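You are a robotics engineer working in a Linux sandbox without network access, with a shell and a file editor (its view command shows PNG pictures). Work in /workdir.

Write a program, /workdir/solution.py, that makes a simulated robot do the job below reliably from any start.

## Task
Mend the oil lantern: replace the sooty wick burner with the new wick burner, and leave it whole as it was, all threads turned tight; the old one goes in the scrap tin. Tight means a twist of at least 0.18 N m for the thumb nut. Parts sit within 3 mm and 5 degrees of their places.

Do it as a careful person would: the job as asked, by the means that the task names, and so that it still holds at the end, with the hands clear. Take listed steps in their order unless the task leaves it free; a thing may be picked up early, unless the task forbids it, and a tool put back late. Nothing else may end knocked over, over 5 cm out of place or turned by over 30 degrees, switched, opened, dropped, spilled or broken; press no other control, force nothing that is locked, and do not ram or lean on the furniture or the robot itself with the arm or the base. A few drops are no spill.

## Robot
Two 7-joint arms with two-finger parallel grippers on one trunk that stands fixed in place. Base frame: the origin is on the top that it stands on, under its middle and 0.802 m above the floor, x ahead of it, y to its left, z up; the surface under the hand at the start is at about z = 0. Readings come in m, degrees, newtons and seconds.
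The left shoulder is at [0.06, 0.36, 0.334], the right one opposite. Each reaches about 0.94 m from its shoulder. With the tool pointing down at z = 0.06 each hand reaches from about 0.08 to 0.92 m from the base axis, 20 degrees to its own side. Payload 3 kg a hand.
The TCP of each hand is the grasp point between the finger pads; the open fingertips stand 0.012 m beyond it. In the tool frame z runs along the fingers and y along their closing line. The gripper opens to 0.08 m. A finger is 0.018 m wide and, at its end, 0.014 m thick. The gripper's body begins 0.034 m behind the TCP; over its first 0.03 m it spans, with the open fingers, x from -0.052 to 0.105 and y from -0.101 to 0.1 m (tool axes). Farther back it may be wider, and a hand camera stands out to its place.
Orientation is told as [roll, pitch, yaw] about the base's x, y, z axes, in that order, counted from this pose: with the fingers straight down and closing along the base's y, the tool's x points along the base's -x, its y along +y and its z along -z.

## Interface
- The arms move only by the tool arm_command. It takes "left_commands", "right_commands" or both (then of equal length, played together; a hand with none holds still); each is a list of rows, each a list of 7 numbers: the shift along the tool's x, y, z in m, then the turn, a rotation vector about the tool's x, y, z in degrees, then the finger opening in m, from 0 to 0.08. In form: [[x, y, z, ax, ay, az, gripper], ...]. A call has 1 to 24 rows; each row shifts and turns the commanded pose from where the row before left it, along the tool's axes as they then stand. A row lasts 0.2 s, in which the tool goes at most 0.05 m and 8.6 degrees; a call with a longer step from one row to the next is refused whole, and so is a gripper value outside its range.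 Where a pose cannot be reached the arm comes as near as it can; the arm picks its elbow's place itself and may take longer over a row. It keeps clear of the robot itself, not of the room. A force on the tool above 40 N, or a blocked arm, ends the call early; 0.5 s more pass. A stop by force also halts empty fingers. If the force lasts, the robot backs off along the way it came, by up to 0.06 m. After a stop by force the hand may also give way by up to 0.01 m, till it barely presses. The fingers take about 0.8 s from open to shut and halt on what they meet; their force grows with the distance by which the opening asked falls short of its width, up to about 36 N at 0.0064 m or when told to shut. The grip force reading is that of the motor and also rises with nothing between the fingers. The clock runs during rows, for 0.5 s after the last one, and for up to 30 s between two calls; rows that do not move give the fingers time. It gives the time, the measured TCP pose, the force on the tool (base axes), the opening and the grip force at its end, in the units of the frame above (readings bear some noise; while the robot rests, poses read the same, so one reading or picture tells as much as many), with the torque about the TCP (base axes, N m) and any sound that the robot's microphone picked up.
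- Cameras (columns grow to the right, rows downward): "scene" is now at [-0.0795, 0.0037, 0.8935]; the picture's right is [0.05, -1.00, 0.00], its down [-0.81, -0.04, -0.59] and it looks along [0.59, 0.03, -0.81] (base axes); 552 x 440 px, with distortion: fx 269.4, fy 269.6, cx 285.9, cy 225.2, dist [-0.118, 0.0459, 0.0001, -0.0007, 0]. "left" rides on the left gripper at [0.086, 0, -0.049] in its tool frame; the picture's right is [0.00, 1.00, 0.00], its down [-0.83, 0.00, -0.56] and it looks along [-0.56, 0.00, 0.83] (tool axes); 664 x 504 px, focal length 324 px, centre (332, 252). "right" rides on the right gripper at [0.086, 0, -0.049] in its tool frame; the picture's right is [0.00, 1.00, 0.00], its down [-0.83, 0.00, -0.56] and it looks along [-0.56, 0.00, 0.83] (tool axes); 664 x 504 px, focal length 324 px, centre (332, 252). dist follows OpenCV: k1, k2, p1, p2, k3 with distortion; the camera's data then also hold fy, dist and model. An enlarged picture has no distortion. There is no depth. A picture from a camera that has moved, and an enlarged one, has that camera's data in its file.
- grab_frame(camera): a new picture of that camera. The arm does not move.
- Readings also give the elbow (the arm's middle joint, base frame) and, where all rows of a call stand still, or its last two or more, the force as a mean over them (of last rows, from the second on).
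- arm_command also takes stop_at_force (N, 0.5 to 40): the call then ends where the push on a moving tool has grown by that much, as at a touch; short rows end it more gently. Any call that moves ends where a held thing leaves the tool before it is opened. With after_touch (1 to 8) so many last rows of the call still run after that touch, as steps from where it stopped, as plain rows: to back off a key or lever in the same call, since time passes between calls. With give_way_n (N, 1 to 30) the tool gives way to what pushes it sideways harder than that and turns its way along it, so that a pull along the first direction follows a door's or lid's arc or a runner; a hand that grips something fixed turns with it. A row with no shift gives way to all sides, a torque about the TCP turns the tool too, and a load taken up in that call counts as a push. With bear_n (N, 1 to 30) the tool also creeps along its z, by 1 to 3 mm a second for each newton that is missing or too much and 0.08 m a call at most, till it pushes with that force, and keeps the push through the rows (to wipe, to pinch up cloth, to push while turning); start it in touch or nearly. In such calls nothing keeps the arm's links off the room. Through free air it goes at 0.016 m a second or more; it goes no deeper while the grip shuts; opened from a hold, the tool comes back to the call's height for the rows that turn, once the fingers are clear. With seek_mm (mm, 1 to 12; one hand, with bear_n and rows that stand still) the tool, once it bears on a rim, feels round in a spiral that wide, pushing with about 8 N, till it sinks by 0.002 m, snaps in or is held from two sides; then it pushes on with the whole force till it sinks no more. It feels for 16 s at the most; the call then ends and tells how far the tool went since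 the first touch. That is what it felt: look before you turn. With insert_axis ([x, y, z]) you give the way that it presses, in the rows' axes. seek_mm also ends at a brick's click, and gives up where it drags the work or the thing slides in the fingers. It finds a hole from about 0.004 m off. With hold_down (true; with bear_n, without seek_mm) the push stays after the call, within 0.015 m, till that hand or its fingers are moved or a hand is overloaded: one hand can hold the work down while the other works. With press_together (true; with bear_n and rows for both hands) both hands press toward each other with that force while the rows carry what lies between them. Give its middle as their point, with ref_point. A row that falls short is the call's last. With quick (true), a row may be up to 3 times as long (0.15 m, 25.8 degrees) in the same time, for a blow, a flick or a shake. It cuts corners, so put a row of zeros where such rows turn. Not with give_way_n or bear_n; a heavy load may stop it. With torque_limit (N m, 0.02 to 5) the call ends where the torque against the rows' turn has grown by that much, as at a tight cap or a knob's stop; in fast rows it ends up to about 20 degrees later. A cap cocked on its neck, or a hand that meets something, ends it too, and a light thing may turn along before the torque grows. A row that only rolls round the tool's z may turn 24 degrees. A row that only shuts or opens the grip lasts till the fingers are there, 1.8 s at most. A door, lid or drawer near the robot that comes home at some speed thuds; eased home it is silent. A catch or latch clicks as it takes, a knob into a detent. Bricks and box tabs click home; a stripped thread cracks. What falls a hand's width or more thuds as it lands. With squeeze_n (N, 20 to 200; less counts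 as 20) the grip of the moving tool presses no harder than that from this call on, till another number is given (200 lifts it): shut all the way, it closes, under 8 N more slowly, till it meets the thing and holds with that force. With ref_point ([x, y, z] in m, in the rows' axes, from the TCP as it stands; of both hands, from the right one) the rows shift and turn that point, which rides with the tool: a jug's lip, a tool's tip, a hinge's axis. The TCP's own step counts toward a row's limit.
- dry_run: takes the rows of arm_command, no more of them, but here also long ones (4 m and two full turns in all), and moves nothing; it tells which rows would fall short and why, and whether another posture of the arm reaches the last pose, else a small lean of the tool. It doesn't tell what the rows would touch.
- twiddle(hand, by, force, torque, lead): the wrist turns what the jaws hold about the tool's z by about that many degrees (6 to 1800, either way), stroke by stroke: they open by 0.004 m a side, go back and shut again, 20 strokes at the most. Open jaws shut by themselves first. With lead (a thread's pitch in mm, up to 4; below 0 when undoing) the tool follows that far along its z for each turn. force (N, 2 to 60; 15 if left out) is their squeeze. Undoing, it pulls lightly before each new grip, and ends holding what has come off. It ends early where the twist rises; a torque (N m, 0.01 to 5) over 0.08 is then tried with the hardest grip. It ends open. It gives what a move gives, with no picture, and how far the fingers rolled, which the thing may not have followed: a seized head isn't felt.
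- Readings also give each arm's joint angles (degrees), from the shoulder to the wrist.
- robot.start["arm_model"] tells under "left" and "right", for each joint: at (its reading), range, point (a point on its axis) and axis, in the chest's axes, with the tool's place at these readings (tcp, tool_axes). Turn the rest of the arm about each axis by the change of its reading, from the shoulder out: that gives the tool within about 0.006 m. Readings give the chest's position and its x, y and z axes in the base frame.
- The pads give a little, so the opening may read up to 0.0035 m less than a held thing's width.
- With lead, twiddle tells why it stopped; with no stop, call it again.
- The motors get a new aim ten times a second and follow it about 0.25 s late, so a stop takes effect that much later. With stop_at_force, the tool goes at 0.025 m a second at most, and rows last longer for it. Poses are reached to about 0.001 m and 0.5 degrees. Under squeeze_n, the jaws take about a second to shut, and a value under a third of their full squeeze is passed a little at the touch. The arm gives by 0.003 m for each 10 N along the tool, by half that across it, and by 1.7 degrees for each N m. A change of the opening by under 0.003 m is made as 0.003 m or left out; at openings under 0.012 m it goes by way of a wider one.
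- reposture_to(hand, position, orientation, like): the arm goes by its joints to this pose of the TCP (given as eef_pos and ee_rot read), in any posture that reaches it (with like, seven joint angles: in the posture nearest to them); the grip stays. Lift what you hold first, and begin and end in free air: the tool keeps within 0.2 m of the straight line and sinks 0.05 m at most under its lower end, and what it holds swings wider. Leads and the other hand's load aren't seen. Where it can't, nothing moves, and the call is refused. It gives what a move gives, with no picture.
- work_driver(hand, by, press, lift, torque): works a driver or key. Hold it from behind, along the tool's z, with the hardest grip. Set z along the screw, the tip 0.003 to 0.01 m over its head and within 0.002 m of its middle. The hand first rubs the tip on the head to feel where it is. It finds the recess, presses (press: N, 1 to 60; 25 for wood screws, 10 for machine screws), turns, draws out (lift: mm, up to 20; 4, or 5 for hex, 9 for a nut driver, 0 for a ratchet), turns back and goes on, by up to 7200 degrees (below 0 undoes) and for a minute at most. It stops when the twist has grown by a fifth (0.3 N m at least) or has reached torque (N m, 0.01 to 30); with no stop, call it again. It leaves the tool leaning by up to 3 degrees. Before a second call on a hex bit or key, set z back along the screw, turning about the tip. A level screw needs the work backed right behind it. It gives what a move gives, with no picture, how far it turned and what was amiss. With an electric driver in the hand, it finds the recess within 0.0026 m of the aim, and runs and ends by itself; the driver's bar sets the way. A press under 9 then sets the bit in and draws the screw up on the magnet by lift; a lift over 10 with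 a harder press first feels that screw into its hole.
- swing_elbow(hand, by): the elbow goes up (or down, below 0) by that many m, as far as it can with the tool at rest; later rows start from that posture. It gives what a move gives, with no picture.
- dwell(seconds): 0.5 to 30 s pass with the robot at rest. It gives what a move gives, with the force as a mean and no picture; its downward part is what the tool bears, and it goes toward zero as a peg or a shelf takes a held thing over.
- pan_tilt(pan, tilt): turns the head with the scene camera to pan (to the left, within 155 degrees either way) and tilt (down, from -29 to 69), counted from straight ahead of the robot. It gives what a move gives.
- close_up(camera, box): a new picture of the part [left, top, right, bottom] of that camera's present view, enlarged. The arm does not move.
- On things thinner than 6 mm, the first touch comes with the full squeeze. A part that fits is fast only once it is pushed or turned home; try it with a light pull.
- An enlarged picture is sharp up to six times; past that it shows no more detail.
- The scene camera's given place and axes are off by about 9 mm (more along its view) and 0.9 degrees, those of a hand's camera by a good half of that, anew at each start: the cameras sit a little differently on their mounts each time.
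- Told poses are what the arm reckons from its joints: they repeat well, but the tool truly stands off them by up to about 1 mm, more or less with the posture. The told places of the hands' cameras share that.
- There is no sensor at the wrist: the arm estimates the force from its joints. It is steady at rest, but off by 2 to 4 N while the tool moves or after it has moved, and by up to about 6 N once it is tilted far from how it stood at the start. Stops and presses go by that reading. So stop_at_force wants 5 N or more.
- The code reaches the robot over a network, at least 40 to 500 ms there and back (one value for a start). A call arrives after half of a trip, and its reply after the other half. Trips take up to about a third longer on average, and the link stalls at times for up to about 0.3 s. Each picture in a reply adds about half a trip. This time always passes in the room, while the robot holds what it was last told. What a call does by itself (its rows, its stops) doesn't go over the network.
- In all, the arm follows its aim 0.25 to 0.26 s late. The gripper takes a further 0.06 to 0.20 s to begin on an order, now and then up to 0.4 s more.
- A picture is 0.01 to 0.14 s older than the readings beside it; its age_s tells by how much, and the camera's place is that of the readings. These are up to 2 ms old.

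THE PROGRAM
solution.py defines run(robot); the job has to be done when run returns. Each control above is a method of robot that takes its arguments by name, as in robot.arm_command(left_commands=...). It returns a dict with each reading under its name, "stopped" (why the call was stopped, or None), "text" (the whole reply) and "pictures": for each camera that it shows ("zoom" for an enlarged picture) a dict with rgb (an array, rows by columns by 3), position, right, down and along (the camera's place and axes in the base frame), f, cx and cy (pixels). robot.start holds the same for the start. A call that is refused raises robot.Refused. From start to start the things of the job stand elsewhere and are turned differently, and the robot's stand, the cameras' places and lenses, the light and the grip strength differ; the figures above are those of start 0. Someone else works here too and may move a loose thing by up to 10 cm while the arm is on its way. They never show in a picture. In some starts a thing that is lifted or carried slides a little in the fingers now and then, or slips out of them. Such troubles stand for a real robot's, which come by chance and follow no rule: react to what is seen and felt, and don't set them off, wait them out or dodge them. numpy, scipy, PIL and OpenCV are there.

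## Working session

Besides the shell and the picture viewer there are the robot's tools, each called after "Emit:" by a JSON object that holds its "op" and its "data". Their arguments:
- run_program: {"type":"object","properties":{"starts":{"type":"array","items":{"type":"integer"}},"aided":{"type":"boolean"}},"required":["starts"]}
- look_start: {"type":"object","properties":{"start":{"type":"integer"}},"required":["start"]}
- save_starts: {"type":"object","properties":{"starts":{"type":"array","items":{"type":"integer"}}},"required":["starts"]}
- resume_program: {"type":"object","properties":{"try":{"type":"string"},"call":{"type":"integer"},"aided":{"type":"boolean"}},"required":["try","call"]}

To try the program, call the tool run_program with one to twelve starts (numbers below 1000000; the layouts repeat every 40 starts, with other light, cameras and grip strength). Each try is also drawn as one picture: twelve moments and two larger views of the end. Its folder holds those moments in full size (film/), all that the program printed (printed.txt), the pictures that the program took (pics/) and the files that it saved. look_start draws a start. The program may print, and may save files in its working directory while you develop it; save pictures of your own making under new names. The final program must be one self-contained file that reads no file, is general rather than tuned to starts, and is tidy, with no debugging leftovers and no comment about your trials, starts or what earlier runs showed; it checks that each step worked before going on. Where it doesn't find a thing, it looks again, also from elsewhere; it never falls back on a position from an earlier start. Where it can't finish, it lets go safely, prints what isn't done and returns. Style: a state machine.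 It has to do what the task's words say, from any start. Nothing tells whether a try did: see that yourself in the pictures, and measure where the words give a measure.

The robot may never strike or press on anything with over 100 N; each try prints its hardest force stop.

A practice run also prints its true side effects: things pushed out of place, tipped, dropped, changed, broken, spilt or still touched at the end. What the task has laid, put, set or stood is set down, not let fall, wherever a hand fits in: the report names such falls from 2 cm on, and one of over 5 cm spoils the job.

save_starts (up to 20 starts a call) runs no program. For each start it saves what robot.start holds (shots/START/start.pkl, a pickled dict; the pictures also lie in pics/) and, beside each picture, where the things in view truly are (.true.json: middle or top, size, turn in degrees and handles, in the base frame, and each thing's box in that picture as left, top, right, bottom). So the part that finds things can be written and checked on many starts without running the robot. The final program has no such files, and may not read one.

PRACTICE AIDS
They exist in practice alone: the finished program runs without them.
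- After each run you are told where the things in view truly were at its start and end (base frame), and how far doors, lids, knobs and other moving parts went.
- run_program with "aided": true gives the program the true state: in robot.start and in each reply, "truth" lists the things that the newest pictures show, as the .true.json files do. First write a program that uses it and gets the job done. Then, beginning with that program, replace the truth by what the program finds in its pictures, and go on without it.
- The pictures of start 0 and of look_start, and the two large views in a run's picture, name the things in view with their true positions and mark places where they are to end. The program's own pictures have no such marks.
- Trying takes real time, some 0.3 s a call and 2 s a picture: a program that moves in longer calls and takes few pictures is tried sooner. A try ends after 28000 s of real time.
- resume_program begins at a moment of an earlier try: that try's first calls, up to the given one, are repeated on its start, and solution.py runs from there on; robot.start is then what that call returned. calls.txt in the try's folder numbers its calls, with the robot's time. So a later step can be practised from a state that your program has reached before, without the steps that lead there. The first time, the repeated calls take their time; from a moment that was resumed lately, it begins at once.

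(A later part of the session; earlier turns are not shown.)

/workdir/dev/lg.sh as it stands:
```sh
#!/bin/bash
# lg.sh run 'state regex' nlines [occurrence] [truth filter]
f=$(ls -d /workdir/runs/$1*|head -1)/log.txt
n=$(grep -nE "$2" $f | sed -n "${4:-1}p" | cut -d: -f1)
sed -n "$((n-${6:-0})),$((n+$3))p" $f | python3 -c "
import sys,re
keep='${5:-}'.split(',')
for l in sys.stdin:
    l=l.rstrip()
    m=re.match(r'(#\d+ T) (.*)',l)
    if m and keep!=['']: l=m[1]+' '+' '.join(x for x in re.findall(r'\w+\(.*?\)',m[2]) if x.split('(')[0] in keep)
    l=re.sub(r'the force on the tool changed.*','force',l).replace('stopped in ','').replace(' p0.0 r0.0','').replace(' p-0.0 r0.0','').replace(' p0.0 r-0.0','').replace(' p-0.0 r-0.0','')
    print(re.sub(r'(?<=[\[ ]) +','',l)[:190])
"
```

```bash
cd /workdir; sed -n 520,1200p dev/core.py
```

```text
    # ---- looking

    def look(self):
        """Takes a picture. The camera's told place is rid of its steady offset from the arm's readings."""
        picture = self.robot.grab_frame(camera="right")["pictures"]["right"]
        self.offsets.append(picture["position"] - carry(self.hand.pose, LENS))
        hand = rigid(self.offsets[-1] - np.median(self.offsets, 0)) @ self.hand.pose
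        view = View(picture, hand, self.mount, self.grey)
        for face in finger_faces(float(self.hand.reading("width"))):
            view.screen(carry(hand, face))
        return view

    def look_over_table(self):
        views = []
        for place in sorted(SURVEY_PLACES, key=lambda place: norm(place - self.hand.aim[:3, 3])):
            self.travel(stance(place))
            views.append(self.look())
        return views

    def all_over_board(self):
        return carry(self.board, lattice(ticks(0.15, 0.1), ticks(0.4, 0.1)))

    def lantern_shape(self):
        shape = FRAME + ([] if self.old.fitted or self.new.fitted else SOCKET)
        for nut in self.nuts:
            if not nut.fitted:
                shape.append(stud(PLATE_TOP if self.hood.fitted else POST_TOP, nut.seat[0, 3]))
        for thing in self.things:
            if thing.fitted:
                shape += placed(thing.kind.shape, raised(thing.seat, thing.rise), thing not in (self.old, self.chimney))
        return shape

    def see_lantern(self, view):
        """Brings the lantern's pose up to date; tells how far it was off."""
        shape, before = self.lantern_shape(), self.lantern
        offsets = ticks(0.006, 0.002)
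        guesses = [before @ stance((0, 0, 0), turn) for turn in (-4, 0, 4)]
        seen = fit([view], shape, before, TURNING, spans=(4, 3, 2))
        if seen.quality < 0.6:
            other = locate([view], shape, guesses, lattice(offsets, offsets), TURNING, blur=2)
            seen = max(seen, other, key=lambda sighting: sighting.quality)
        if seen.quality < 0.4:
            self.lantern_lost = True
            raise Setback("the lantern is not where it was")
        self.lantern = seen.pose
        return norm((seen.pose - before)[:2, 3])

    def see_held(self, view):
        """Measures how the held thing sits in the fingers, then screens it off in the view."""
        thing, hand = self.held, view.hand
        shifts = lattice(ticks(0.006, 0.001), (0,), ticks(0.009, 0.001)) @ hand[:3, :3].T
        slack = np.array((0.001, 0.005, 0.005, 3, 1, 3) if thing is self.hood else (0.005, 0.001, 0.005, 0.3, 2, 0))
        seen = locate([view], thing.kind.shape, [hand @ self.grasp], shifts, slack * (1, 1, 1, 0, 0, 1), blur=2)
        guesses = [hand @ stance((0, 0, 0), pitch=pitch) @ self.grasp for pitch in ticks(12, 3)]
        swung = locate([view], thing.kind.shape, guesses, shifts, slack, blur=2)
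        if swung.quality > seen.quality + 0.08:
            seen = swung
        if seen.quality < 0.3:
            raise Setback(f"cannot make out the {thing.name} in the fingers")
        self.grasp = inv(hand) @ seen.pose
        for part in thing.kind.shape:
            view.screen(carry(seen.pose, part.points))

    def find(self, thing):
        """Looks for a loose thing, first around its last place and then all over the board."""
        yaws = None if thing is not self.hood else yaw_of(thing.pose) + ticks(90, 10)
        place = np.r_[thing.pose[:2, 3], LEVEL]
        yaw = self.best_yaw(place, thing)
        self.travel(self.leaning((*place[:2] - 0.06 * unit(yaw), self.travel_height()), yaw))
        view = self.look()
        seen = search([view], thing.kind.shape, [place], yaws)
        if seen.quality < 0.4:
            seen = search([view], thing.kind.shape, place + lattice(ticks(0.1, 0.1), ticks(0.1, 0.1)), yaws)
        if seen.quality < 0.4:
            seen = search(self.look_over_table(), thing.kind.shape, self.all_over_board(), yaws)
        if seen.quality < 0.35:
            raise Setback(f"cannot find the {thing.name}")
        thing.pose = seen.pose

    # ---- room to move

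    def obstacles(self, but=None):
        found = [Obstacle(self.lantern[:2, 3], BASE_RADIUS, LEVEL + DECK)]
        for x in (-POST_X, POST_X):
            found.append(Obstacle(carry(self.lantern, (x, 0, 0))[:2], 0.006, LEVEL + STUD_TOP))
        for thing in self.things:
            pose = self.lantern @ thing.seat if thing.fitted else thing.pose
            if thing not in (but, self.held) and pose is not None:
                found.append(Obstacle(pose[:2, 3], thing.kind.radius, pose[2, 3] + thing.kind.height))
        if but is not self.old:
            found.append(Obstacle(self.tin[:2, 3], TIN_RADIUS, LEVEL + TIN_RIM))
        return found

    def clearance(self, pose, thing):
        """The room that the open hand has at this pose. Whatever stands behind the board counts as a slope."""
        points = carry(pose, hand_points(thing.kind.gap))
        room = (carry(inv(self.board), points)[:, 0] + BOARD_HALF[0] + 0.5 * points[:, 2]).min()
        for xy, radius, top in self.obstacles(but=thing):
            room = min(room, np.maximum(norm(points[:, :2] - xy, axis=1) - radius, 10 * (points[:, 2] - top)).min())
        return room

    def bearing(self, place):
        return np.degrees(np.arctan2(*(place[:2] - self.shoulder)[::-1]))

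    def best_yaw(self, foot, thing, yaws=None, sweep=0):
        """Of these yaws and their opposites, the one that suits the wrist and leaves the hand most room."""
        bearing = self.bearing(foot)
        yaws = bearing + ticks(90, 10) if yaws is None else np.add.outer(yaws, (-360, -180, 0, 180, 360)).ravel()
        yaws = [yaw for yaw in yaws if max(bearing - 105, -115) + sweep <= yaw <= min(bearing + 195, 225) - sweep]
        place = np.add(foot, (0, 0, thing.kind.grip))
        return max(yaws, key=lambda yaw: min(self.clearance(stance(place, yaw), thing), 0.025)
                   - 2e-5 * abs(yaw - bearing))

    def leaning(self, place, yaw):
        """A pose of the hand, with the fingers leaning outward where it cannot get there upright."""
        away = place[:2] - self.shoulder
        lean = np.clip((norm(away) - REACH) * 250, 0, 25)
        return rigid(place, lean * np.r_[away[1], -away[0], 0] / norm(away)) @ stance((0, 0, 0), yaw)

    def free_spot(self, thing):
        """A place on the board for this thing, with room for the hand there and at its neighbours."""
        cells = carry(self.board, lattice(np.arange(0.09 - BOARD_HALF[0], BOARD_HALF[0] - 0.05, 0.01), ticks(0.4, 0.01)))
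        xy, own = cells[:, :2], thing.kind
        taken = [Obstacle(self.lantern[:2, 3], BASE_RADIUS, LEVEL + STUD_TOP),
                 Obstacle(self.tin[:2, 3], TIN_RADIUS, LEVEL + TIN_RIM)]
        for other in self.things:
            place = other.spot if other.fitted or other.pose is None else other.pose[:3, 3]
            if other is not thing and place is not None:
                taken.append(Obstacle(place[:2], other.kind.radius, LEVEL + other.kind.height))
        room = np.minimum(REACH - 0.02 - norm(xy - self.shoulder, axis=1),
                          (BOARD_HALF - abs(carry(inv(self.board), cells)[:, :2])).min(1) - own.radius - 0.025)
        for other, radius, top in taken:
            apart = max(radius + own.radius + 0.04, (0.12 + radius) * (top > 0.06), (0.12 + own.radius) * (own.height > 0.05))
            room = np.minimum(room, norm(xy - other, axis=1) - apart)
        if len(self.clutter):
            room = np.minimum(room, norm(xy[:, None] - self.clutter, axis=2).min(1) - own.radius - 0.03)
        return cells[np.argmax(np.minimum(room, 0.005) - 0.02 * norm(xy - self.lantern[:2, 3], axis=1))]

    # ---- moving

    def travel_height(self):
        hang = -self.grasp[2, 3] if self.held else 0.012
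        return LEVEL + (POST_TOP + HOOD.height if self.hood.fitted else STUD_TOP) + 0.025 + hang

    def go(self, target, pace=0.04, **options):
        stopped = self.hand.move(target, min(pace, 0.02) if self.held else pace, **options)
        self.check_grip()
        if stopped:
            raise Setback("the hand was stopped on its way")

    def travel(self, target):
        """Goes up, across over the top of the lantern, and down to the target."""
        height = self.travel_height()
        if self.hand.aim[2, 3] < height - 0.002:
            self.go(raised(self.hand.aim, height - self.hand.aim[2, 3]))
        self.go(raised(target, max(height - target[2, 3], 0)))
        if target[2, 3] < height:
            self.go(target)

    def check_grip(self):
        if self.held and abs(self.hand.reading("width") - self.held.kind.width) > 0.006:
            thing, self.held = self.held, None
            thing.pose = self.hand.pose @ self.grasp
            raise Setback(f"the {thing.name} slipped out of the fingers")

    def close_on(self, thing, pose, target):
        """Lowers the open hand round the thing at this pose and takes hold of it."""
        self.go(target, 0.005, stop_at_force=8)
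        if abs(self.hand.grip(0.0, squeeze_n=thing.kind.squeeze) - thing.kind.width) > 0.004:
            self.hand.grip(thing.kind.gap)
            raise Setback(f"the fingers did not close on the {thing.name}")
        self.now_holding(thing, pose)

    def now_holding(self, thing, pose):
        if thing is not self.hood:
            pose = stance(pose[:3, 3], yaw_of(self.hand.pose))
        self.held, self.grasp = thing, inv(self.hand.pose) @ pose
        thing.fitted = False

    def lift(self):
        self.go(raised(self.hand.aim, 0.02), 0.002, stop_at_force=12)
        self.go(raised(self.hand.aim, self.travel_height() - self.hand.aim[2, 3]), 0.01)

    def lower(self, target):
        """Lowers the held thing till it bears; tells how far above the target that was."""
        for _ in range(2):
            self.hand.press(self.hand.aim[2, 3] - target[2, 3] + 0.002, 5)
            self.check_grip()
            short = self.hand.pose[2, 3] - target[2, 3]
            if short < 0.002:
                break
        return short

    def open_fingers(self, thing):
        self.hand.row_to(raised(self.hand.aim, max(self.hand.pose[2, 3] - self.hand.aim[2, 3], 0)))
        self.held = None
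        self.hand.grip(thing.kind.gap)

    def let_go(self):
        thing = self.held
        self.open_fingers(thing)
        self.go(raised(self.hand.aim, thing.kind.height - thing.kind.grip + 0.03), 0.01)

    def holding_at(self, pose, yaw):
        """The pose of the hand, at about this yaw, that brings the held thing to that upright pose."""
        return stance(pose[:3, 3], yaw + 90 * round(yaw_of(self.grasp) / 90)) @ inv(self.grasp)

    def seat_of(self, thing):
        return self.lantern @ raised(thing.seat, thing.rise)

    def seat_yaw(self, thing):
        """The yaw at which the hand gets at a thing on the lantern, past the posts and the knob."""
        turns = (90,) if thing is self.hood else (0,) if thing.kind is NUT else (-35, 35)
        return self.best_yaw(self.seat_of(thing)[:3, 3], thing, yaw_of(self.lantern) + np.array(turns),
                             sweep=STROKE / 2 * (thing.kind is NUT))

    def hover_at_seat(self, thing, turn=0):
        """Brings the hand over a thing's seat and checks where the lantern is; gives the yaw to work at.

        With something in it, the hand goes a little farther, so that the camera sees past that.
        """
        beyond = rigid((0.025 + 0.3 * thing.kind.height if self.held else 0, 0, 0))
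        for _ in range(3):
            yaw = self.seat_yaw(thing) + turn
            self.travel(stance((*self.seat_of(thing)[:2, 3], self.travel_height()), yaw) @ beyond)
            view = self.look()
            if self.held:
                self.see_held(view)
            if self.see_lantern(view) < 0.004:
                return self.seat_yaw(thing) + turn
        raise Setback("the lantern does not keep still")

    # ---- states

    def survey(self):
        Hand(self.robot, "left").move(stance(IDLE_PLACE))
        self.travel(stance(SURVEY_PLACES[0]))
        self.grey = grey_of(self.robot.grab_frame(camera="right")["pictures"]["right"])
        self.overview = self.look_over_table()
        guesses = [stance((x, y, LEVEL), yaw) for x in (0.52, 0.62, 0.72) for y in ticks(0.2, 0.1) - 0.15 for yaw in ticks(12, 3)]
        board = locate(self.overview, BOARD, guesses, lattice(ticks(0.05, 0.01), ticks(0.05, 0.01)), TURNING, blur=5)
        self.board = board.pose
        lantern = search(self.overview[1:2], self.lantern_shape(), self.all_over_board(), np.arange(-20, 160, 15), blur=5)
        if board.quality < 0.1 or lantern.quality < 0.3:
            raise Setback("cannot find the lantern on the board")
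        self.lantern = lantern.pose
        return State.CALIBRATE

    def calibrate(self):
        """Finds where the camera really sits on the hand, from views of the lantern all round."""
        views = []
        for yaw, aside, height in ((-20, 0.06, 0.29), (40, -0.06, 0.29), (110, 0.06, 0.27), (190, -0.05, 0.27),
                                   (160, 0, 0.23), (85, 0, 0.23), (10, 0, 0.23)):
            self.travel(stance((*self.lantern[:2, 3] + aside * unit(yaw + 90), height), yaw))
            views.append(self.look())
            if len(views) == 1:
                self.lantern = search(views, self.lantern_shape(), [self.lantern[:3, 3]], yaw_of(self.lantern) + ticks(10, 5)).pose
        seen = fit(views, self.lantern_shape(), self.lantern, TURNING, (30, 30, 20, 15, 10, 6, 4, 3, 2, 2), (0.01,) * 3 + (1,) * 3)
        if seen.quality < 0.5:
            raise Setback("the views of the lantern do not agree")
        self.lantern, self.mount = seen.pose, inv(views[0].told) @ views[0].camera
        return State.TAKE_STOCK

    def take_stock(self):
        views = self.overview
        for view in views:
            view.camera = view.told @ self.mount
        self.board = fit(views, BOARD, self.board, TURNING, (12, 8, 4, 2)).pose
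        cells = carry(self.board, lattice(ticks(BOARD_HALF[0] - 0.015, 0.005), ticks(BOARD_HALF[1] - 0.015, 0.005)))
        bare = np.zeros(len(cells), bool)
        for view in views:
            pixels = view.pixels(cells)
            bare |= view.shows(pixels) & (sample(view.cue("grey"), pixels[:, None])[:, 0] > 0.7)
            for part in self.lantern_shape():
                view.screen(carry(self.lantern, part.points))
        tin = search(views, TIN, self.all_over_board(), np.arange(0, 180, 15), blur=5)
        new = search(views, NEW_BURNER.shape, self.all_over_board())
        if tin.quality < 0.3 or new.quality < 0.3:
            raise Setback("cannot find the scrap tin and the new burner")
        self.tin, self.new.pose, self.clutter = tin.pose, new.pose, cells[~bare, :2]
        for thing in (self.chimney, self.hood, *self.nuts):
            thing.spot = self.free_spot(thing)
        return State.NEXT_TASK

    def next_task(self):
        if not self.tasks:
            return State.INSPECT
        thing, goal = self.tasks[0]
        if self.held:
            return goal
        if not thing.fitted:
            return State.PICK_UP
        if thing.kind is NUT:
            return State.SCREW_DOWN if goal is State.FIT else State.UNSCREW
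        return State.TAKE_OFF

    def centre_on(self, nut, turn):
        """Measures the nut on its stud and brings the open fingers round it, at this turn from the line of the posts."""
        for _ in range(3):
            view = self.look()
            self.see_lantern(view)
            seen = fit([view], NUT.shape, self.seat_of(nut), RISING, (10, 6, 3, 2))
            if seen.quality < 0.4:
                raise Setback(f"cannot make out the {nut.name} on its stud")
            nut.rise = seen.pose[2, 3] - (self.lantern @ nut.seat)[2, 3]
            target = stance(seen.pose[:3, 3] + (0, 0, NUT.grip), self.seat_yaw(nut) + turn)
            far = self.hand.aim[2, 3] - target[2, 3] > 0.01
            self.go(target, 0.005, **({"stop_at_force": 8} if far else {}))
            if not far:
                return seen.pose

    def pinch(self, nut):
        if abs(self.hand.grip(0.0, squeeze_n=NUT.squeeze) - NUT.width) > 0.004:
            self.hand.grip(NUT.gap)
            raise Setback(f"the fingers did not close on the {nut.name}")

    def roll_back(self, angle):
        self.hand.gap = NUT.gap
        self.hand.row()
        self.hand.roll(angle)
        self.hand.send()

    def unscrew(self):
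        nut = self.tasks[0].thing
        self.hand.grip(NUT.gap)
        self.hover_at_seat(nut, -STROKE / 2)
        spare = 0
        for _ in range(24):
            pose = self.centre_on(nut, -STROKE / 2)
            spare += nut.rise > THREAD_LENGTH - 0.0007
            if spare > 3:
                self.pinch(nut)
                self.hand.roll(STROKE / 2)
                self.hand.send()
                self.now_holding(nut, pose)
                self.lift()
                return State.PARK
            for _ in range(2):
                self.pinch(nut)
                self.hand.roll(STROKE)
                self.roll_back(-STROKE)
        raise Setback(f"the {nut.name} does not come loose")

    def take_off(self):
        thing, goal = self.tasks[0]
        self.hand.grip(thing.kind.gap)
        yaw = self.hover_at_seat(thing)
        seat = self.seat_of(thing)
        self.close_on(thing, seat, stance(seat[:3, 3] + (0, 0, thing.kind.grip), yaw))
        self.lift()
        return goal

    def pick_up(self):
        thing, goal = self.tasks[0]
        kind = thing.kind
        self.travel(raised(self.hand.aim, max(self.travel_height() - self.hand.aim[2, 3], 0)))
        self.hand.grip(kind.gap)
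        self.find(thing)
        across = [yaw_of(thing.pose) + 90] if thing is self.hood else None
        yaw = self.best_yaw(thing.pose[:3, 3], thing, across)
        self.travel(self.leaning(thing.pose[:3, 3] + (0, 0, kind.height + 0.035), yaw))
        seen = fit([self.look()], kind.shape, thing.pose, TURNING if across else STANDING, (12, 8, 5, 3, 2))
        if seen.quality < 0.3:
            raise Setback(f"the {thing.name} is not where it was")
        thing.pose = seen.pose
        self.close_on(thing, thing.pose, self.leaning(thing.pose[:3, 3] + (0, 0, kind.grip), yaw))
        self.lift()
        return goal

    def set_down(self, place, yaw):
        thing = self.held
        self.go(raised(self.holding_at(rigid(place), yaw), 0.03))
        self.see_held(self.look())
        target = self.holding_at(rigid(place), yaw)
        self.go(raised(target, 0.008), 0.005, stop_at_force=8)
        if self.lower(target) > 0.004:
            raise Setback(f"something is in the way of the {thing.name}")
        thing.pose = stance(place, yaw_of(self.hand.pose @ self.grasp))
        self.let_go()

    def park(self):
        thing = self.held
        yaw = self.best_yaw(thing.spot, thing)
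        self.travel(stance((*thing.spot[:2], self.travel_height()), yaw))
        self.set_down(thing.spot, yaw)
        self.tasks.pop(0)
        return State.NEXT_TASK

    def scrap(self):
        yaw = self.best_yaw(self.tin[:3, 3], self.old, [yaw_of(self.tin) + 90])
        self.travel(self.leaning((*self.tin[:2, 3], self.travel_height()), yaw))
        view = self.look()
        self.see_held(view)
        seen = search([view], TIN, self.tin[:3, 3] + lattice(ticks(0.1, 0.1), ticks(0.1, 0.1)), np.arange(0, 180, 15), blur=5)
        if seen.quality < 0.3:
            raise Setback("cannot find the scrap tin")
        self.tin = seen.pose
        yaw = self.best_yaw(self.tin[:3, 3], self.old, [yaw_of(self.tin) + 90])
        floor = self.tin[:3, 3] + (0, 0, TIN_FLOOR)
        target = self.leaning(floor - (0, 0, self.grasp[2, 3]), yaw)
        self.travel(raised(target, 0.035))
        self.go(raised(target, 0.012), 0.005, stop_at_force=8)
        if self.lower(target) > 0.008:
            raise Setback("something is in the way of the sooty burner")
        self.old.pose = stance(floor)
        self.let_go()
        self.tasks.pop(0)
        return State.NEXT_TASK

    def feel_in(self, target, lead_in):
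        """Tries the held thing on its seat at one spot after another; tells whether it went in."""
        for offset in PECKS:
            above = rigid(offset) @ raised(target, lead_in + 0.003)
            self.go(raised(self.hand.aim, max(above[2, 3] - self.hand.aim[2, 3], 0)), 0.002)
            self.go(raised(above, 0.002), 0.002, stop_at_force=8)
            short = self.lower(target)
            if short < 0.003:
                return True
            if short > lead_in + 0.003:
                break
        return False

    def fit(self):
        thing = self.held
        is_nut = thing.kind is NUT
        thing.rise = THREAD_LENGTH * is_nut
        turn = STROKE / 2 * is_nut
        lead_in = {self.new: 0.01, self.chimney: 0.009, self.hood: STUD_TOP - POST_TOP}.get(thing, 0.0056)
        yaw = self.hover_at_seat(thing, turn)
        target = self.holding_at(self.seat_of(thing), yaw)
        self.go(raised(target, self.hand.aim[2, 3] - target[2, 3]))
        self.go(raised(target, lead_in + 0.012), 0.005, stop_at_force=8)
        if not self.feel_in(target, lead_in):
            raise Setback(f"the {thing.name} does not go into its place")
        thing.fitted = True
        if is_nut:
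            self.hand.roll(-STROKE)
            self.hand.send(torque_limit=0.35)
            self.open_fingers(thing)
            self.roll_back(yaw - yaw_of(self.hand.aim))
            return State.SCREW_DOWN
        self.let_go()
        self.tasks.pop(0)
        return State.NEXT_TASK

    def screw_down(self):
        nut = self.tasks[0].thing
        if norm(self.hand.aim[:3, 3] - self.seat_of(nut)[:3, 3]) > 0.025:
            self.hand.grip(NUT.gap)
            self.hover_at_seat(nut, STROKE / 2)
        for _ in range(20):
            self.centre_on(nut, STROKE / 2)
            if nut.rise < 0.0012:
                return State.TIGHTEN
            start = yaw_of(self.hand.aim)
            for _ in range(2):
                self.pinch(nut)
                self.hand.roll(-STROKE)
                self.hand.send(torque_limit=0.35)
                self.roll_back(start - yaw_of(self.hand.aim))
        raise Setback(f"the {nut.name} does not run down")

    def twist(self, angle):
        self.hand.roll(-angle, 5)
        self.hand.send()
        return self.hand.reading("wrist_torque")[2]

    def tighten(self):
        """Turns the nut on by small steps, till the wrist feels its twist and the lantern starts to follow."""
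        nut = self.tasks[0].thing
        for _ in range(14):
            start, before = yaw_of(self.hand.aim), yaw_of(self.lantern)
            idle, twists = self.twist(6), []
            self.pinch(nut)
            while len(twists) < 7 and np.sum(np.array(twists[-2:]) > 0.22) < 2:
                twists.append(self.twist(12) - idle)
            self.roll_back(start - yaw_of(self.hand.aim))
            self.centre_on(nut, STROKE / 2)
            if twists[-1] > 0.22 and before - yaw_of(self.lantern) > 1.5:
                self.go(raised(self.hand.aim, 0.04), 0.01)
                nut.rise = 0.0
                self.tasks.pop(0)
                return State.NEXT_TASK
        raise Setback(f"the {nut.name} does not tighten")

    def inspect(self):
        self.travel(stance((*self.lantern[:2, 3], 0.27), yaw_of(self.lantern) - 90))
        self.see_lantern(self.look())
        self.travel(stance(SURVEY_PLACES[0]))
        print("The lantern is mended.")
        return State.DONE

    def give_up(self):
        for thing, goal in self.tasks:
            print(f"Not done: {goal.name.lower()} the {thing.name}.")
        return State.DONE


def run(robot):
    Job(robot).run()
```

```bash
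cd /workdir; cat dev/hook.py; dev/lg.sh 027_start0 "== TIGHTEN" 75 1 n,L 6
```

```text
# ======== dev hooks ========
import pickle as _pk, time as _tm, traceback as _tb
np.set_printoptions(precision=4, suppress=True, linewidth=220)
_LOG = open('log.txt', 'w')
_S = dict(n=0, truth=None, recs=[], t=0.0)
def _log(*a): print(*a, file=_LOG, flush=True)
_print = print
def print(*a, **k):
    _print(*a, **k)
    if 'file' not in k: _print('!!!!', *a, file=_LOG, flush=True)
def _fmt(p): return f"({p[0,3]*1000:.1f},{p[1,3]*1000:.1f},{p[2,3]*1000:.1f}) y{angles(p)[0]:.1f} p{angles(p)[1]:.1f} r{angles(p)[2]:.1f}"
_SH = {'lantern base': 'L', 'new wick burner': 'new', 'glass chimney': 'ch', 'lantern hood': 'hd', 'thumb nut': 'n', 'sooty wick burner': 'old', 'scrap tin': 'tin'}
class _Proxy:
    def __init__(s, r): s._r = r; s.start = r.start; s.Refused = r.Refused; s.last = {}
    def __getattr__(s, name):
        f = getattr(s._r, name)
        def call(**k):
            rep = f(**k); _S['n'] += 1
            if name in ('grab_frame', 'close_up'):
                for p in rep['pictures'].values(): p['n'] = _S['n']
                if 'truth' in rep:
                    _log(f"#{_S['n']} T", ' '.join(f"{_SH[t['name']]}({t['centre'][0]*1000:.0f},{t['centre'][1]*1000:.0f},{t['foot_top_z'][0]*1000:.0f} y{t['yaw']:.0f}{' t%d' % t['tilt'] if t['tilt'] else ''})" for t in rep['truth'] if t['name'] in _SH and 'centre' in t))
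                else: _log(f"#{_S['n']} pic")
            else:
                _S['t'] = rep['time_s']
                if name != 'arm_command': _log(f"#{_S['n']} {name} {k} F{rep.get('right_mean force')} T{rep['right_wrist_torque']}")
            return rep
        return call
_vi = View.__init__
def _view_init(s, picture, hand, mount, grey):
    _vi(s, picture, hand, mount, grey); s.n = picture.get('n', 0); s.grey = grey; s.off = np.array(picture['position']) - s.told[:3, 3]
View.__init__ = _view_init
_send = Hand.send
def _send2(s, **o):
    aim = s.aim.copy(); n = len(s.rows); r = _send(s, **o); rep = s.reply
    extra = ' | '.join(l for l in rep['text'].split('\n') if not l.startswith(('chest', 'head', 'left', 'right', 'time', 'stops so far')))
    _log(f"#{_S['n']} {rep['time_s']:.0f}s {s.side[0]} {n}r {_fmt(aim)} e{np.round((s.pose-aim)[:3,3]*1000,1)} {np.round(angles(s.pose)-angles(aim),1)} F{s.reading('ft_force')} Tz{s.reading('wrist_torque')[2]} w{s.reading('width')*1000:.1f}/{s.gap*1000:.0f} {' '.join(f'{k[:4]}{v}' for k, v in o.items())} {extra.replace('(right hand)', '')[:110]}")
    return r
Hand.send = _send2
_depth = [0]
def _wrapfit(f, name):
    def g(views, shape, *a, **k):
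        _depth[0] += 1; t0 = _tm.process_time()
        try: r = f(views, shape, *a, **k)
        finally: _depth[0] -= 1
        if not _depth[0]:
            who = _tb.extract_stack()[-2].name
            _log(f"    [{len(_S['recs'])}] {who}.{name} {[v.n for v in views]} {_fmt(r.pose)} q{r.quality:.2f} {_tm.process_time()-t0:.1f}s")
            _S['recs'].append(dict(who=who, name=name, views=[dict(n=v.n, camera=v.camera, told=v.told, hand=v.hand, off=v.off, grey=v.grey, screens=[h.corners for h in v.screens]) for v in views], shape=[tuple(p) for p in shape], args=a, kw=k, pose=r.pose, q=r.quality))
        return r
    return g
fit = _wrapfit(fit, 'fit'); locate = _wrapfit(locate, 'locate'); search = _wrapfit(search, 'search')
_RESUME = None; _SNAPS = {}
def _snap(s, name):
    import copy
    d = {k: v for k, v in vars(s).items() if isinstance(v, (np.ndarray, float, int)) or k == 'offsets'}
    _SNAPS[_S['n']] = copy.deepcopy(dict(state=name, job=d, things=[{k: v for k, v in vars(t).items() if k != 'kind'} for t in s.things],
        tasks=[(s.things.index(t), g.name) for t, g in s.tasks], held=s.things.index(s.held) if s.held else None, aim=s.hand.aim, gap=s.hand.gap))
def _restore(s):
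    global _RESUME
    d, _RESUME = _RESUME, None
    vars(s).update(d['job'])
    for t, v in zip(s.things, d['things']): vars(t).update(v)
    s.tasks = [Task(s.things[i], State[g]) for i, g in d['tasks']]
    s.held = None if d['held'] is None else s.things[d['held']]
    s.hand.aim, s.hand.gap = d['aim'], d['gap']
    return _first(s, State[d['state'].upper()])
def _first(s, state): return state
def _wrapstate(name):
    f = getattr(Job, name)
    def g(s):
        _log(f"== {name.upper()} {s.tasks[0].thing.name if s.tasks else ''} t={_S['t']:.0f} call {_S['n']}")
        if name == 'survey' and _RESUME: return _restore(s)
        _snap(s, name)
        r = f(s)
        if name == 'calibrate': _log('mount', _fmt(s.mount))
        if name == 'take_stock': _log('spots', [t.spot for t in s.things], 'clutter', len(s.clutter))
        return r
    setattr(Job, name, g)
for _st in State:
    if _st is not State.DONE: _wrapstate(_st.name.lower())
_sh = Job.see_held
def _sh2(s, *a, **k):
    r = _sh(s, *a, **k); _log('      grasp', _fmt(s.grasp)); return r
Job.see_held = _sh2
def run(robot):
    try: Job(_Proxy(robot)).run()
    except Exception:
        _log(_tb.format_exc()); raise
    finally: _pk.dump(_S['recs'], open('recs.pkl', 'wb')); _pk.dump(_SNAPS, open('snaps.pkl', 'wb'))
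#447 877s r 5r (592.1,-262.3,172.9) y78.2 e[0.3 -0.6 -0.6] [-0.4 0.2 0.1] F[0.2 -4.1 0.7] Tz-0.08 w23.8/0 torq0.35
#448 879s r 6r (592.1,-262.3,172.9) y168.2 e[0.6 0.2 0. ] [0.1 0.2 0.2] F[0.5 -1. 0.1] Tz-0.09 w35.7/36
#449 T L(564,-219,10 y123) n(593,-263,156 y114) n(727,-120,10 y55)
 [127] see_lantern.fit [449] (565.0,-218.9,10.0) y123.8 q0.74 0.1s
 [128] centre_on.fit [449] (593.1,-261.9,155.3) y123.8 q0.81 0.0s
#450 880s r 2r (593.1,-261.9,172.3) y168.8 e[0.5 0.1 -0.4] [-0.1 0.2 0.2] F[0.4 -0.8 0.7] Tz-0.12 w35.7/36
== TIGHTEN first thumb nut t=880 call 450
#451 882s r 3r (593.3,-261.8,172.1) y162.7 p0.1 r0.1 e[0.1 0.2 0.1] [0.3 -0. 0.1] F[1.8 -1. -0.2] Tz-0.17 w35.7/36
#452 883s r 2r (593.3,-261.8,172.1) y162.7 p0.1 r0.1 e[0.1 -0.4 0. ] [0.3 -0. 0.1] F[1.5 -3.1 0.3] Tz-0.15 w24.5/0 sque200
#453 885s r 4r (593.3,-261.8,172.1) y150.7 p0.1 r0.1 e[0.1 -0.5 0. ] [0.4 -0. 0.1] F[1.1 -2.8 0.7] Tz-0.01 w24.5/0
#454 886s r 4r (593.3,-261.8,172.1) y138.7 p0.1 r0.0 e[0.1 -0.7 -0.1] [0.2 -0. 0.2] F[1. -3.4 -0.3] Tz-0.17 w24.5/0
#455 888s r 4r (593.3,-261.8,172.1) y126.7 p0.1 r0.0 e[0.1 -0.7 -0.2] [0.3 0.1 0.3] F[1.3 -3.7 0.3] Tz-0.13 w24.5/0
#456 889s r 4r (593.3,-261.8,172.1) y114.7 p0.1 r-0.0 e[-0. -0.7 -0.2] [0.3 0.1 0.3] F[0.8 -4.3 -0.2] Tz-0.11 w24.5/0
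#457 891s r 4r (593.3,-261.8,172.1) y102.7 p0.1 r-0.1 e[-0. -0.7 -0.3] [0.3 0.2 0.2] F[-2.5 -3. 1.2] Tz-0.14 w24.5/0
#458 892s r 4r (593.3,-261.8,172.1) y90.7 p0.1 r-0.1 e[-0.1 -0.7 -0.3] [0.1 0.2 0.2] F[1.2 -2.7 0.2] Tz-0.12 w24.5/0
#459 894s r 4r (593.3,-261.8,172.1) y78.7 p0.1 r-0.1 e[0.3 -0.5 -0.4] [0.2 0.2 0.1] F[0.5 -4.5 1.1] Tz-0.12 w24.5/0
#460 896s r 7r (593.3,-261.8,172.1) y168.7 p0.1 r0.1 e[-0. 0.4 0. ] [0.1 0.1 0.1] F[2.3 -1.8 0. ] Tz0.0 w35.7/36
#461 T L(565,-219,10 y124) n(594,-262,156 y30) n(727,-120,10 y55)
 [129] see_lantern.fit [461] (565.5,-218.6,10.0) y124.0 q0.73 0.1s
 [130] centre_on.fit [461] (594.1,-261.5,155.0) y124.0 q0.82 0.0s
#462 898s r 2r (594.1,-261.6,172.0) y169.0 e[0.5 0.2 0.5] [0.1 0.2 0.2] F[1.5 -1.6 0.1] Tz-0.02 w35.7/36
#463 899s r 3r (594.4,-261.5,172.2) y163.1 p0.1 r0.1 e[0.1 -0.1 0.1] [0. -0. -0.2] F[1.1 -1.6 0.2] Tz0.01 w35.7/36
#464 901s r 2r (594.4,-261.5,172.2) y163.1 p0.1 r0.1 e[0.1 -0.4 -0. ] [0. -0. -0.2] F[1.1 -2.7 0.4] Tz0.04 w24.5/0 sque200
#465 902s r 4r (594.4,-261.5,172.2) y151.1 p0.1 r0.1 e[-0.2 -0.5 -0. ] [-0.2 -0. -0.2] F[1.3 -4. 0.4] Tz-0.02 w24.5/0
#466 904s r 4r (594.4,-261.5,172.2) y139.1 p0.1 r0.0 e[-0.3 -0.5 -0.1] [-0.2 -0. -0.1] F[1.2 -3.7 0.1] Tz-0.11 w24.5/0
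#467 905s r 4r (594.4,-261.5,172.2) y127.1 p0.1 r0.0 e[-0.4 -0.6 -0.1] [-0.2 0.1 -0.1] F[0.3 -4.7 0.5] Tz-0.04 w24.5/0
#468 907s r 4r (594.4,-261.5,172.2) y115.1 p0.1 r-0.0 e[-0.5 -0.6 -0.2] [-0.1 0.1 -0.2] F[0.9 -3.1 0.5] Tz-0.11 w24.5/0
#469 908s r 4r (594.4,-261.5,172.2) y103.1 p0.1 r-0.1 e[-0.6 -0.7 -0.2] [-0.1 0.1 -0.1] F[1. -3.2 0.6] Tz-0.11 w24.5/0
#470 910s r 4r (594.4,-261.5,172.2) y91.1 p0.1 r-0.1 e[-0.7 -0.6 -0.3] [0. 0.1 0.1] F[1.8 -3.2 0.9] Tz-0.05 w24.5/0
#471 911s r 4r (594.4,-261.5,172.2) y79.1 p0.1 r-0.1 e[-0.5 -0.6 -0.3] [0.1 0.2 0.1] F[2.8 -3.6 0.3] Tz-0.08 w24.5/0
#472 914s r 7r (594.4,-261.5,172.2) y169.1 p0.1 r0.1 e[-0.1 -0.2 0.1] [0. -0.4 -0.1] F[1.1 -1.2 -0.3] Tz-0.13 w35.3/36
#473 T L(565,-219,10 y124) n(594,-262,156 y-54) n(727,-120,10 y55)
 [131] see_lantern.fit [473] (565.7,-218.1,10.0) y124.3 q0.75 0.1s
 [132] centre_on.fit [473] (594.7,-261.0,154.8) y124.3 q0.82 0.0s
#474 915s r 2r (594.7,-260.9,171.8) y169.3 e[-0.3 0.2 0.3] [0.2 -0.3 -0. ] F[1.3 -1. -0.2] Tz-0.16 w35.3/36
#475 916s r 3r (594.5,-260.8,172.0) y163.4 p-0.1 r0.0 e[-0.2 0.3 0. ] [0.1 -0.2 -0. ] F[0.9 -0.7 -0.8] Tz-0.11 w35.3/36
#476 918s r 2r (594.5,-260.8,172.0) y163.4 p-0.1 r0.0 e[-0.1 -0.5 -0.2] [0.1 -0.2 -0. ] F[1.2 -0.8 -0.6] Tz-0.11 w23.8/0 sque200
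#477 920s r 4r (594.5,-260.8,172.0) y151.4 p-0.1 r0.0 e[-0.1 -0.5 -0.2] [-0.2 -0.2 -0. ] F[0.7 -0.9 -0.7] Tz-0.08 w23.8/0
#478 921s r 4r (594.5,-260.8,172.0) y139.4 p-0.1 r0.1 e[-0. -0.5 -0.3] [-0. -0.2 -0.1] F[1.1 -0.4 -0.7] Tz-0.01 w23.8/0
#479 922s r 4r (594.5,-260.8,172.0) y127.4 p-0.1 r0.1 e[-0. -0.4 -0.3] [-0.1 -0.2 -0.1] F[1.2 -0.4 0.2] Tz-0.07 w23.8/0
#480 924s r 4r (594.5,-260.8,172.0) y115.4 p-0.1 r0.1 e[0.1 -0.4 -0.3] [-0.1 -0.2 -0.1] F[0.7 -0.6 0. ] Tz-0.09 w23.8/0
#481 926s r 4r (594.5,-260.8,172.0) y103.4 p-0.1 r0.1 e[0.1 -0.4 -0.4] [0.2 -0.2 -0.1] F[0.2 -0.5 0.6] Tz-0.11 w23.8/0
#482 927s r 4r (594.5,-260.8,172.0) y91.4 p-0.0 r0.1 e[0.2 -0.4 -0.4] [-0.2 -0.2 -0.1] F[0.7 -0.7 -0.3] Tz-0.08 w23.8/0
#483 929s r 4r (594.5,-260.8,172.0) y79.4 p0.0 r0.2 e[0.3 -0.4 -0.5] [0.1 -0.2 -0.2] F[1.2 -1.5 0.5] Tz-0.05 w23.8/0
#484 931s r 6r (594.5,-260.8,172.0) y169.4 p-0.2 r0.0 e[0.4 -0.1 -0.3] [-0. 0.2 -0. ] F[1. -1.3 1. ] Tz-0.07 w35.7/36
#485 T L(565,-219,10 y125) n(595,-262,155 y-137) n(727,-120,10 y55)
 [133] see_lantern.fit [485] (565.9,-218.2,10.0) y124.6 q0.76 0.1s
 [134] centre_on.fit [485] (595.1,-260.8,154.6) y124.6 q0.83 0.0s
#486 932s r 2r (595.0,-260.8,171.7) y169.6 e[-0.1 0. 0. ] [0.1 0. 0. ] F[1. -1.4 0.6] Tz-0.12 w35.7/36
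#487 934s r 3r (595.0,-260.8,171.7) y163.7 e[-0.1 -0.1 -0.2] [-0.3 -0.1 0. ] F[1.3 -0.9 -0.2] Tz-0.01 w35.7/36
#488 936s r 2r (595.0,-260.8,171.7) y163.7 e[-0.1 -0.6 -0.3] [-0.3 -0.1 0. ] F[1.4 -2.9 0.3] Tz-0.08 w24.5/0 sque200
#489 937s r 4r (595.0,-260.8,171.7) y151.7 e[-0.1 -0.6 -0.4] [-0.3 -0.1 0. ] F[0.9 -2.9 0.5] Tz0.1 w24.5/0
#490 938s r 4r (595.0,-260.8,171.7) y139.7 e[-0.3 -0.5 -0.4] [0.1 -0.1 0. ] F[-0.2 -0.8 1.2] Tz-0.08 w24.1/0
#491 940s r 4r (595.0,-260.8,171.7) y127.7 e[-0.2 -0.5 -0.4] [0.2 -0.1 -0. ] F[0.8 -3.5 -0.6] Tz0.0 w23.8/0
#492 942s r 4r (595.0,-260.8,171.7) y115.7 e[-0.3 -0.5 -0.4] [0.4 -0.1 -0. ] F[0.6 -0.5 -0.2] Tz0.17 w23.8/0
#493 943s r 4r (595.0,-260.8,171.7) y103.7 e[-0.3 -0.5 -0.4] [0.6 0. -0. ] F[1. -1.6 -0.5] Tz0.34 w23.8/0
#494 945s r 4r (595.0,-260.8,171.7) y91.7 e[-0.3 0.3 -0.5] [0.3 -0.1 -0. ] F[1.3 -0.9 0.4] Tz0.17 w24.8/0
#495 946s r 4r (595.0,-260.8,171.7) y79.7 e[-0.2 -0.4 -0.5] [0.2 -0.1 -0. ] F[0.3 -1.6 0.3] Tz0.0 w24.1/0
#496 948s r 6r (595.0,-260.8,171.7) y169.7 e[0. 0.2 -0.1] [0.1 0.1 0.1] F[1.4 -1.9 0.1] Tz-0.06 w36.4/36
#497 T L(565,-219,10 y124) n(595,-262,155 y179) n(727,-120,10 y55)
 [135] see_lantern.fit [497] (566.1,-218.4,10.0) y124.3 q0.75 0.1s
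 [136] centre_on.fit [497] (595.1,-261.3,154.5) y124.3 q0.83 0.0s
#498 950s r 2r (595.1,-261.2,171.5) y169.3 e[0.2 -0.5 0.1] [-0.2 0.1 0.1] F[1.4 -1.8 0.4] Tz-0.07 w36.4/36
#499 951s r 3r (595.2,-261.5,171.5) y163.2 p0.1 r0.0 e[-0.2 0.5 -0. ] [-0.2 0. 0.1] F[1.2 -1.1 -0.3] Tz-0.03 w36.4/36
#500 952s r 2r (595.2,-261.5,171.5) y163.2 p0.1 r0.0 e[-0.1 0.1 -0.1] [-0.1 0. 0.1] F[1.6 -3. -0.1] Tz-0.04 w24.8/0 sque200
#501 954s r 4r (595.2,-261.5,171.5) y151.2 p0.1 r0.0 e[-0.4 0.1 -0.2] [0.3 0. 0.1] F[1.7 -1.3 -0.3] Tz-0.11 w24.1/0
#502 956s r 4r (595.2,-261.5,171.5) y139.2 p0.1 r0.0 e[-0.4 0.1 -0.2] [0.9 0. 0.1] F[1.1 -2.4 0.2] Tz0.43 w23.8/0
#503 957s r 4r (595.2,-261.5,171.5) y127.2 p0.1 r0.0 e[0.1 -0. -0.1] [0.7 -0.1 -0. ] F[1.8 -1. 0.3] Tz0.13 w24.5/0
#504 958s r 4r (595.2,-261.5,171.5) y115.2 p0.1 r-0.0 e[0. 0.1 -0.2] [0.2 -0.1 0. ] F[1.3 -1.9 0.2] Tz0.03 w24.5/0
#505 960s r 4r (595.2,-261.5,171.5) y103.2 p0.1 r-0.0 e[-0.3 0.9 -0.3] [0.7 -0.1 0. ] F[2.3 -0.5 0.3] Tz0.24 w23.8/0
#506 962s r 4r (595.2,-261.5,171.5) y91.2 p0.1 r-0.0 e[-0.2 0.6 -0.3] [0.5 -0.1 0. ] F[1.3 -1.1 0.7] Tz0.08 w24.5/0
#507 963s r 4r (595.2,-261.5,171.5) y79.2 e[0. 0.2 -0.3] [0.3 -0.1 0. ] F[0.2 -1. 1.7] Tz0.02 w24.5/0
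#508 965s r 7r (595.2,-261.5,171.5) y169.2 e[0.2 0.4 0.1] [0.2 0.2 0.1] F[2. -0.5 0.8] Tz-0.12 w36.4/36
#509 T L(566,-219,10 y124) n(595,-262,155 y177) n(727,-120,10 y55)
 [137] see_lantern.fit [509] (566.2,-218.3,10.0) y123.8 q0.74 0.1s
 [138] centre_on.fit [509] (595.2,-261.5,154.6) y123.8 q0.83 0.0s
#510 967s r 2r (595.2,-261.5,171.6) y168.8 e[0.2 0.5 0.1] [0.4 0.2 0.1] F[2.1 -0.5 0.6] Tz-0.12 w36.4/36
#511 968s r 3r (595.3,-261.2,171.7) y163.0 p0.1 r0.0 e[0.1 0.4 -0.2] [-0. 0.1 0.1] F[1.9 -1.9 1. ] Tz-0.14 w36.4/36
#512 970s r 2r (595.3,-261.2,171.7) y163.0 p0.1 r0.0 e[0.1 -0.1 -0.3] [-0. -0. 0.1] F[1.9 -4. 1.3] Tz-0.16 w24.5/0 sque200
#513 971s r 4r (595.3,-261.2,171.7) y151.0 p0.1 r0.0 e[0. -0.2 -0.3] [-0. -0.1 -0.1] F[0.9 -0.8 0.8] Tz0.12 w24.5/0
#514 973s r 4r (595.3,-261.2,171.7) y139.0 p0.1 r-0.0 e[0.1 -0.3 -0.3] [0.4 -0. -0.1] F[1.1 -0.4 -0.2] Tz0.21 w23.8/0
#515 975s r 4r (595.3,-261.2,171.7) y169.0 p0.1 r0.0 e[0.3 -0.4 -0.2] [-0. -0. -0.1] F[-0.4 -0.2 -0.4] Tz-0.23 w35.7/36
```

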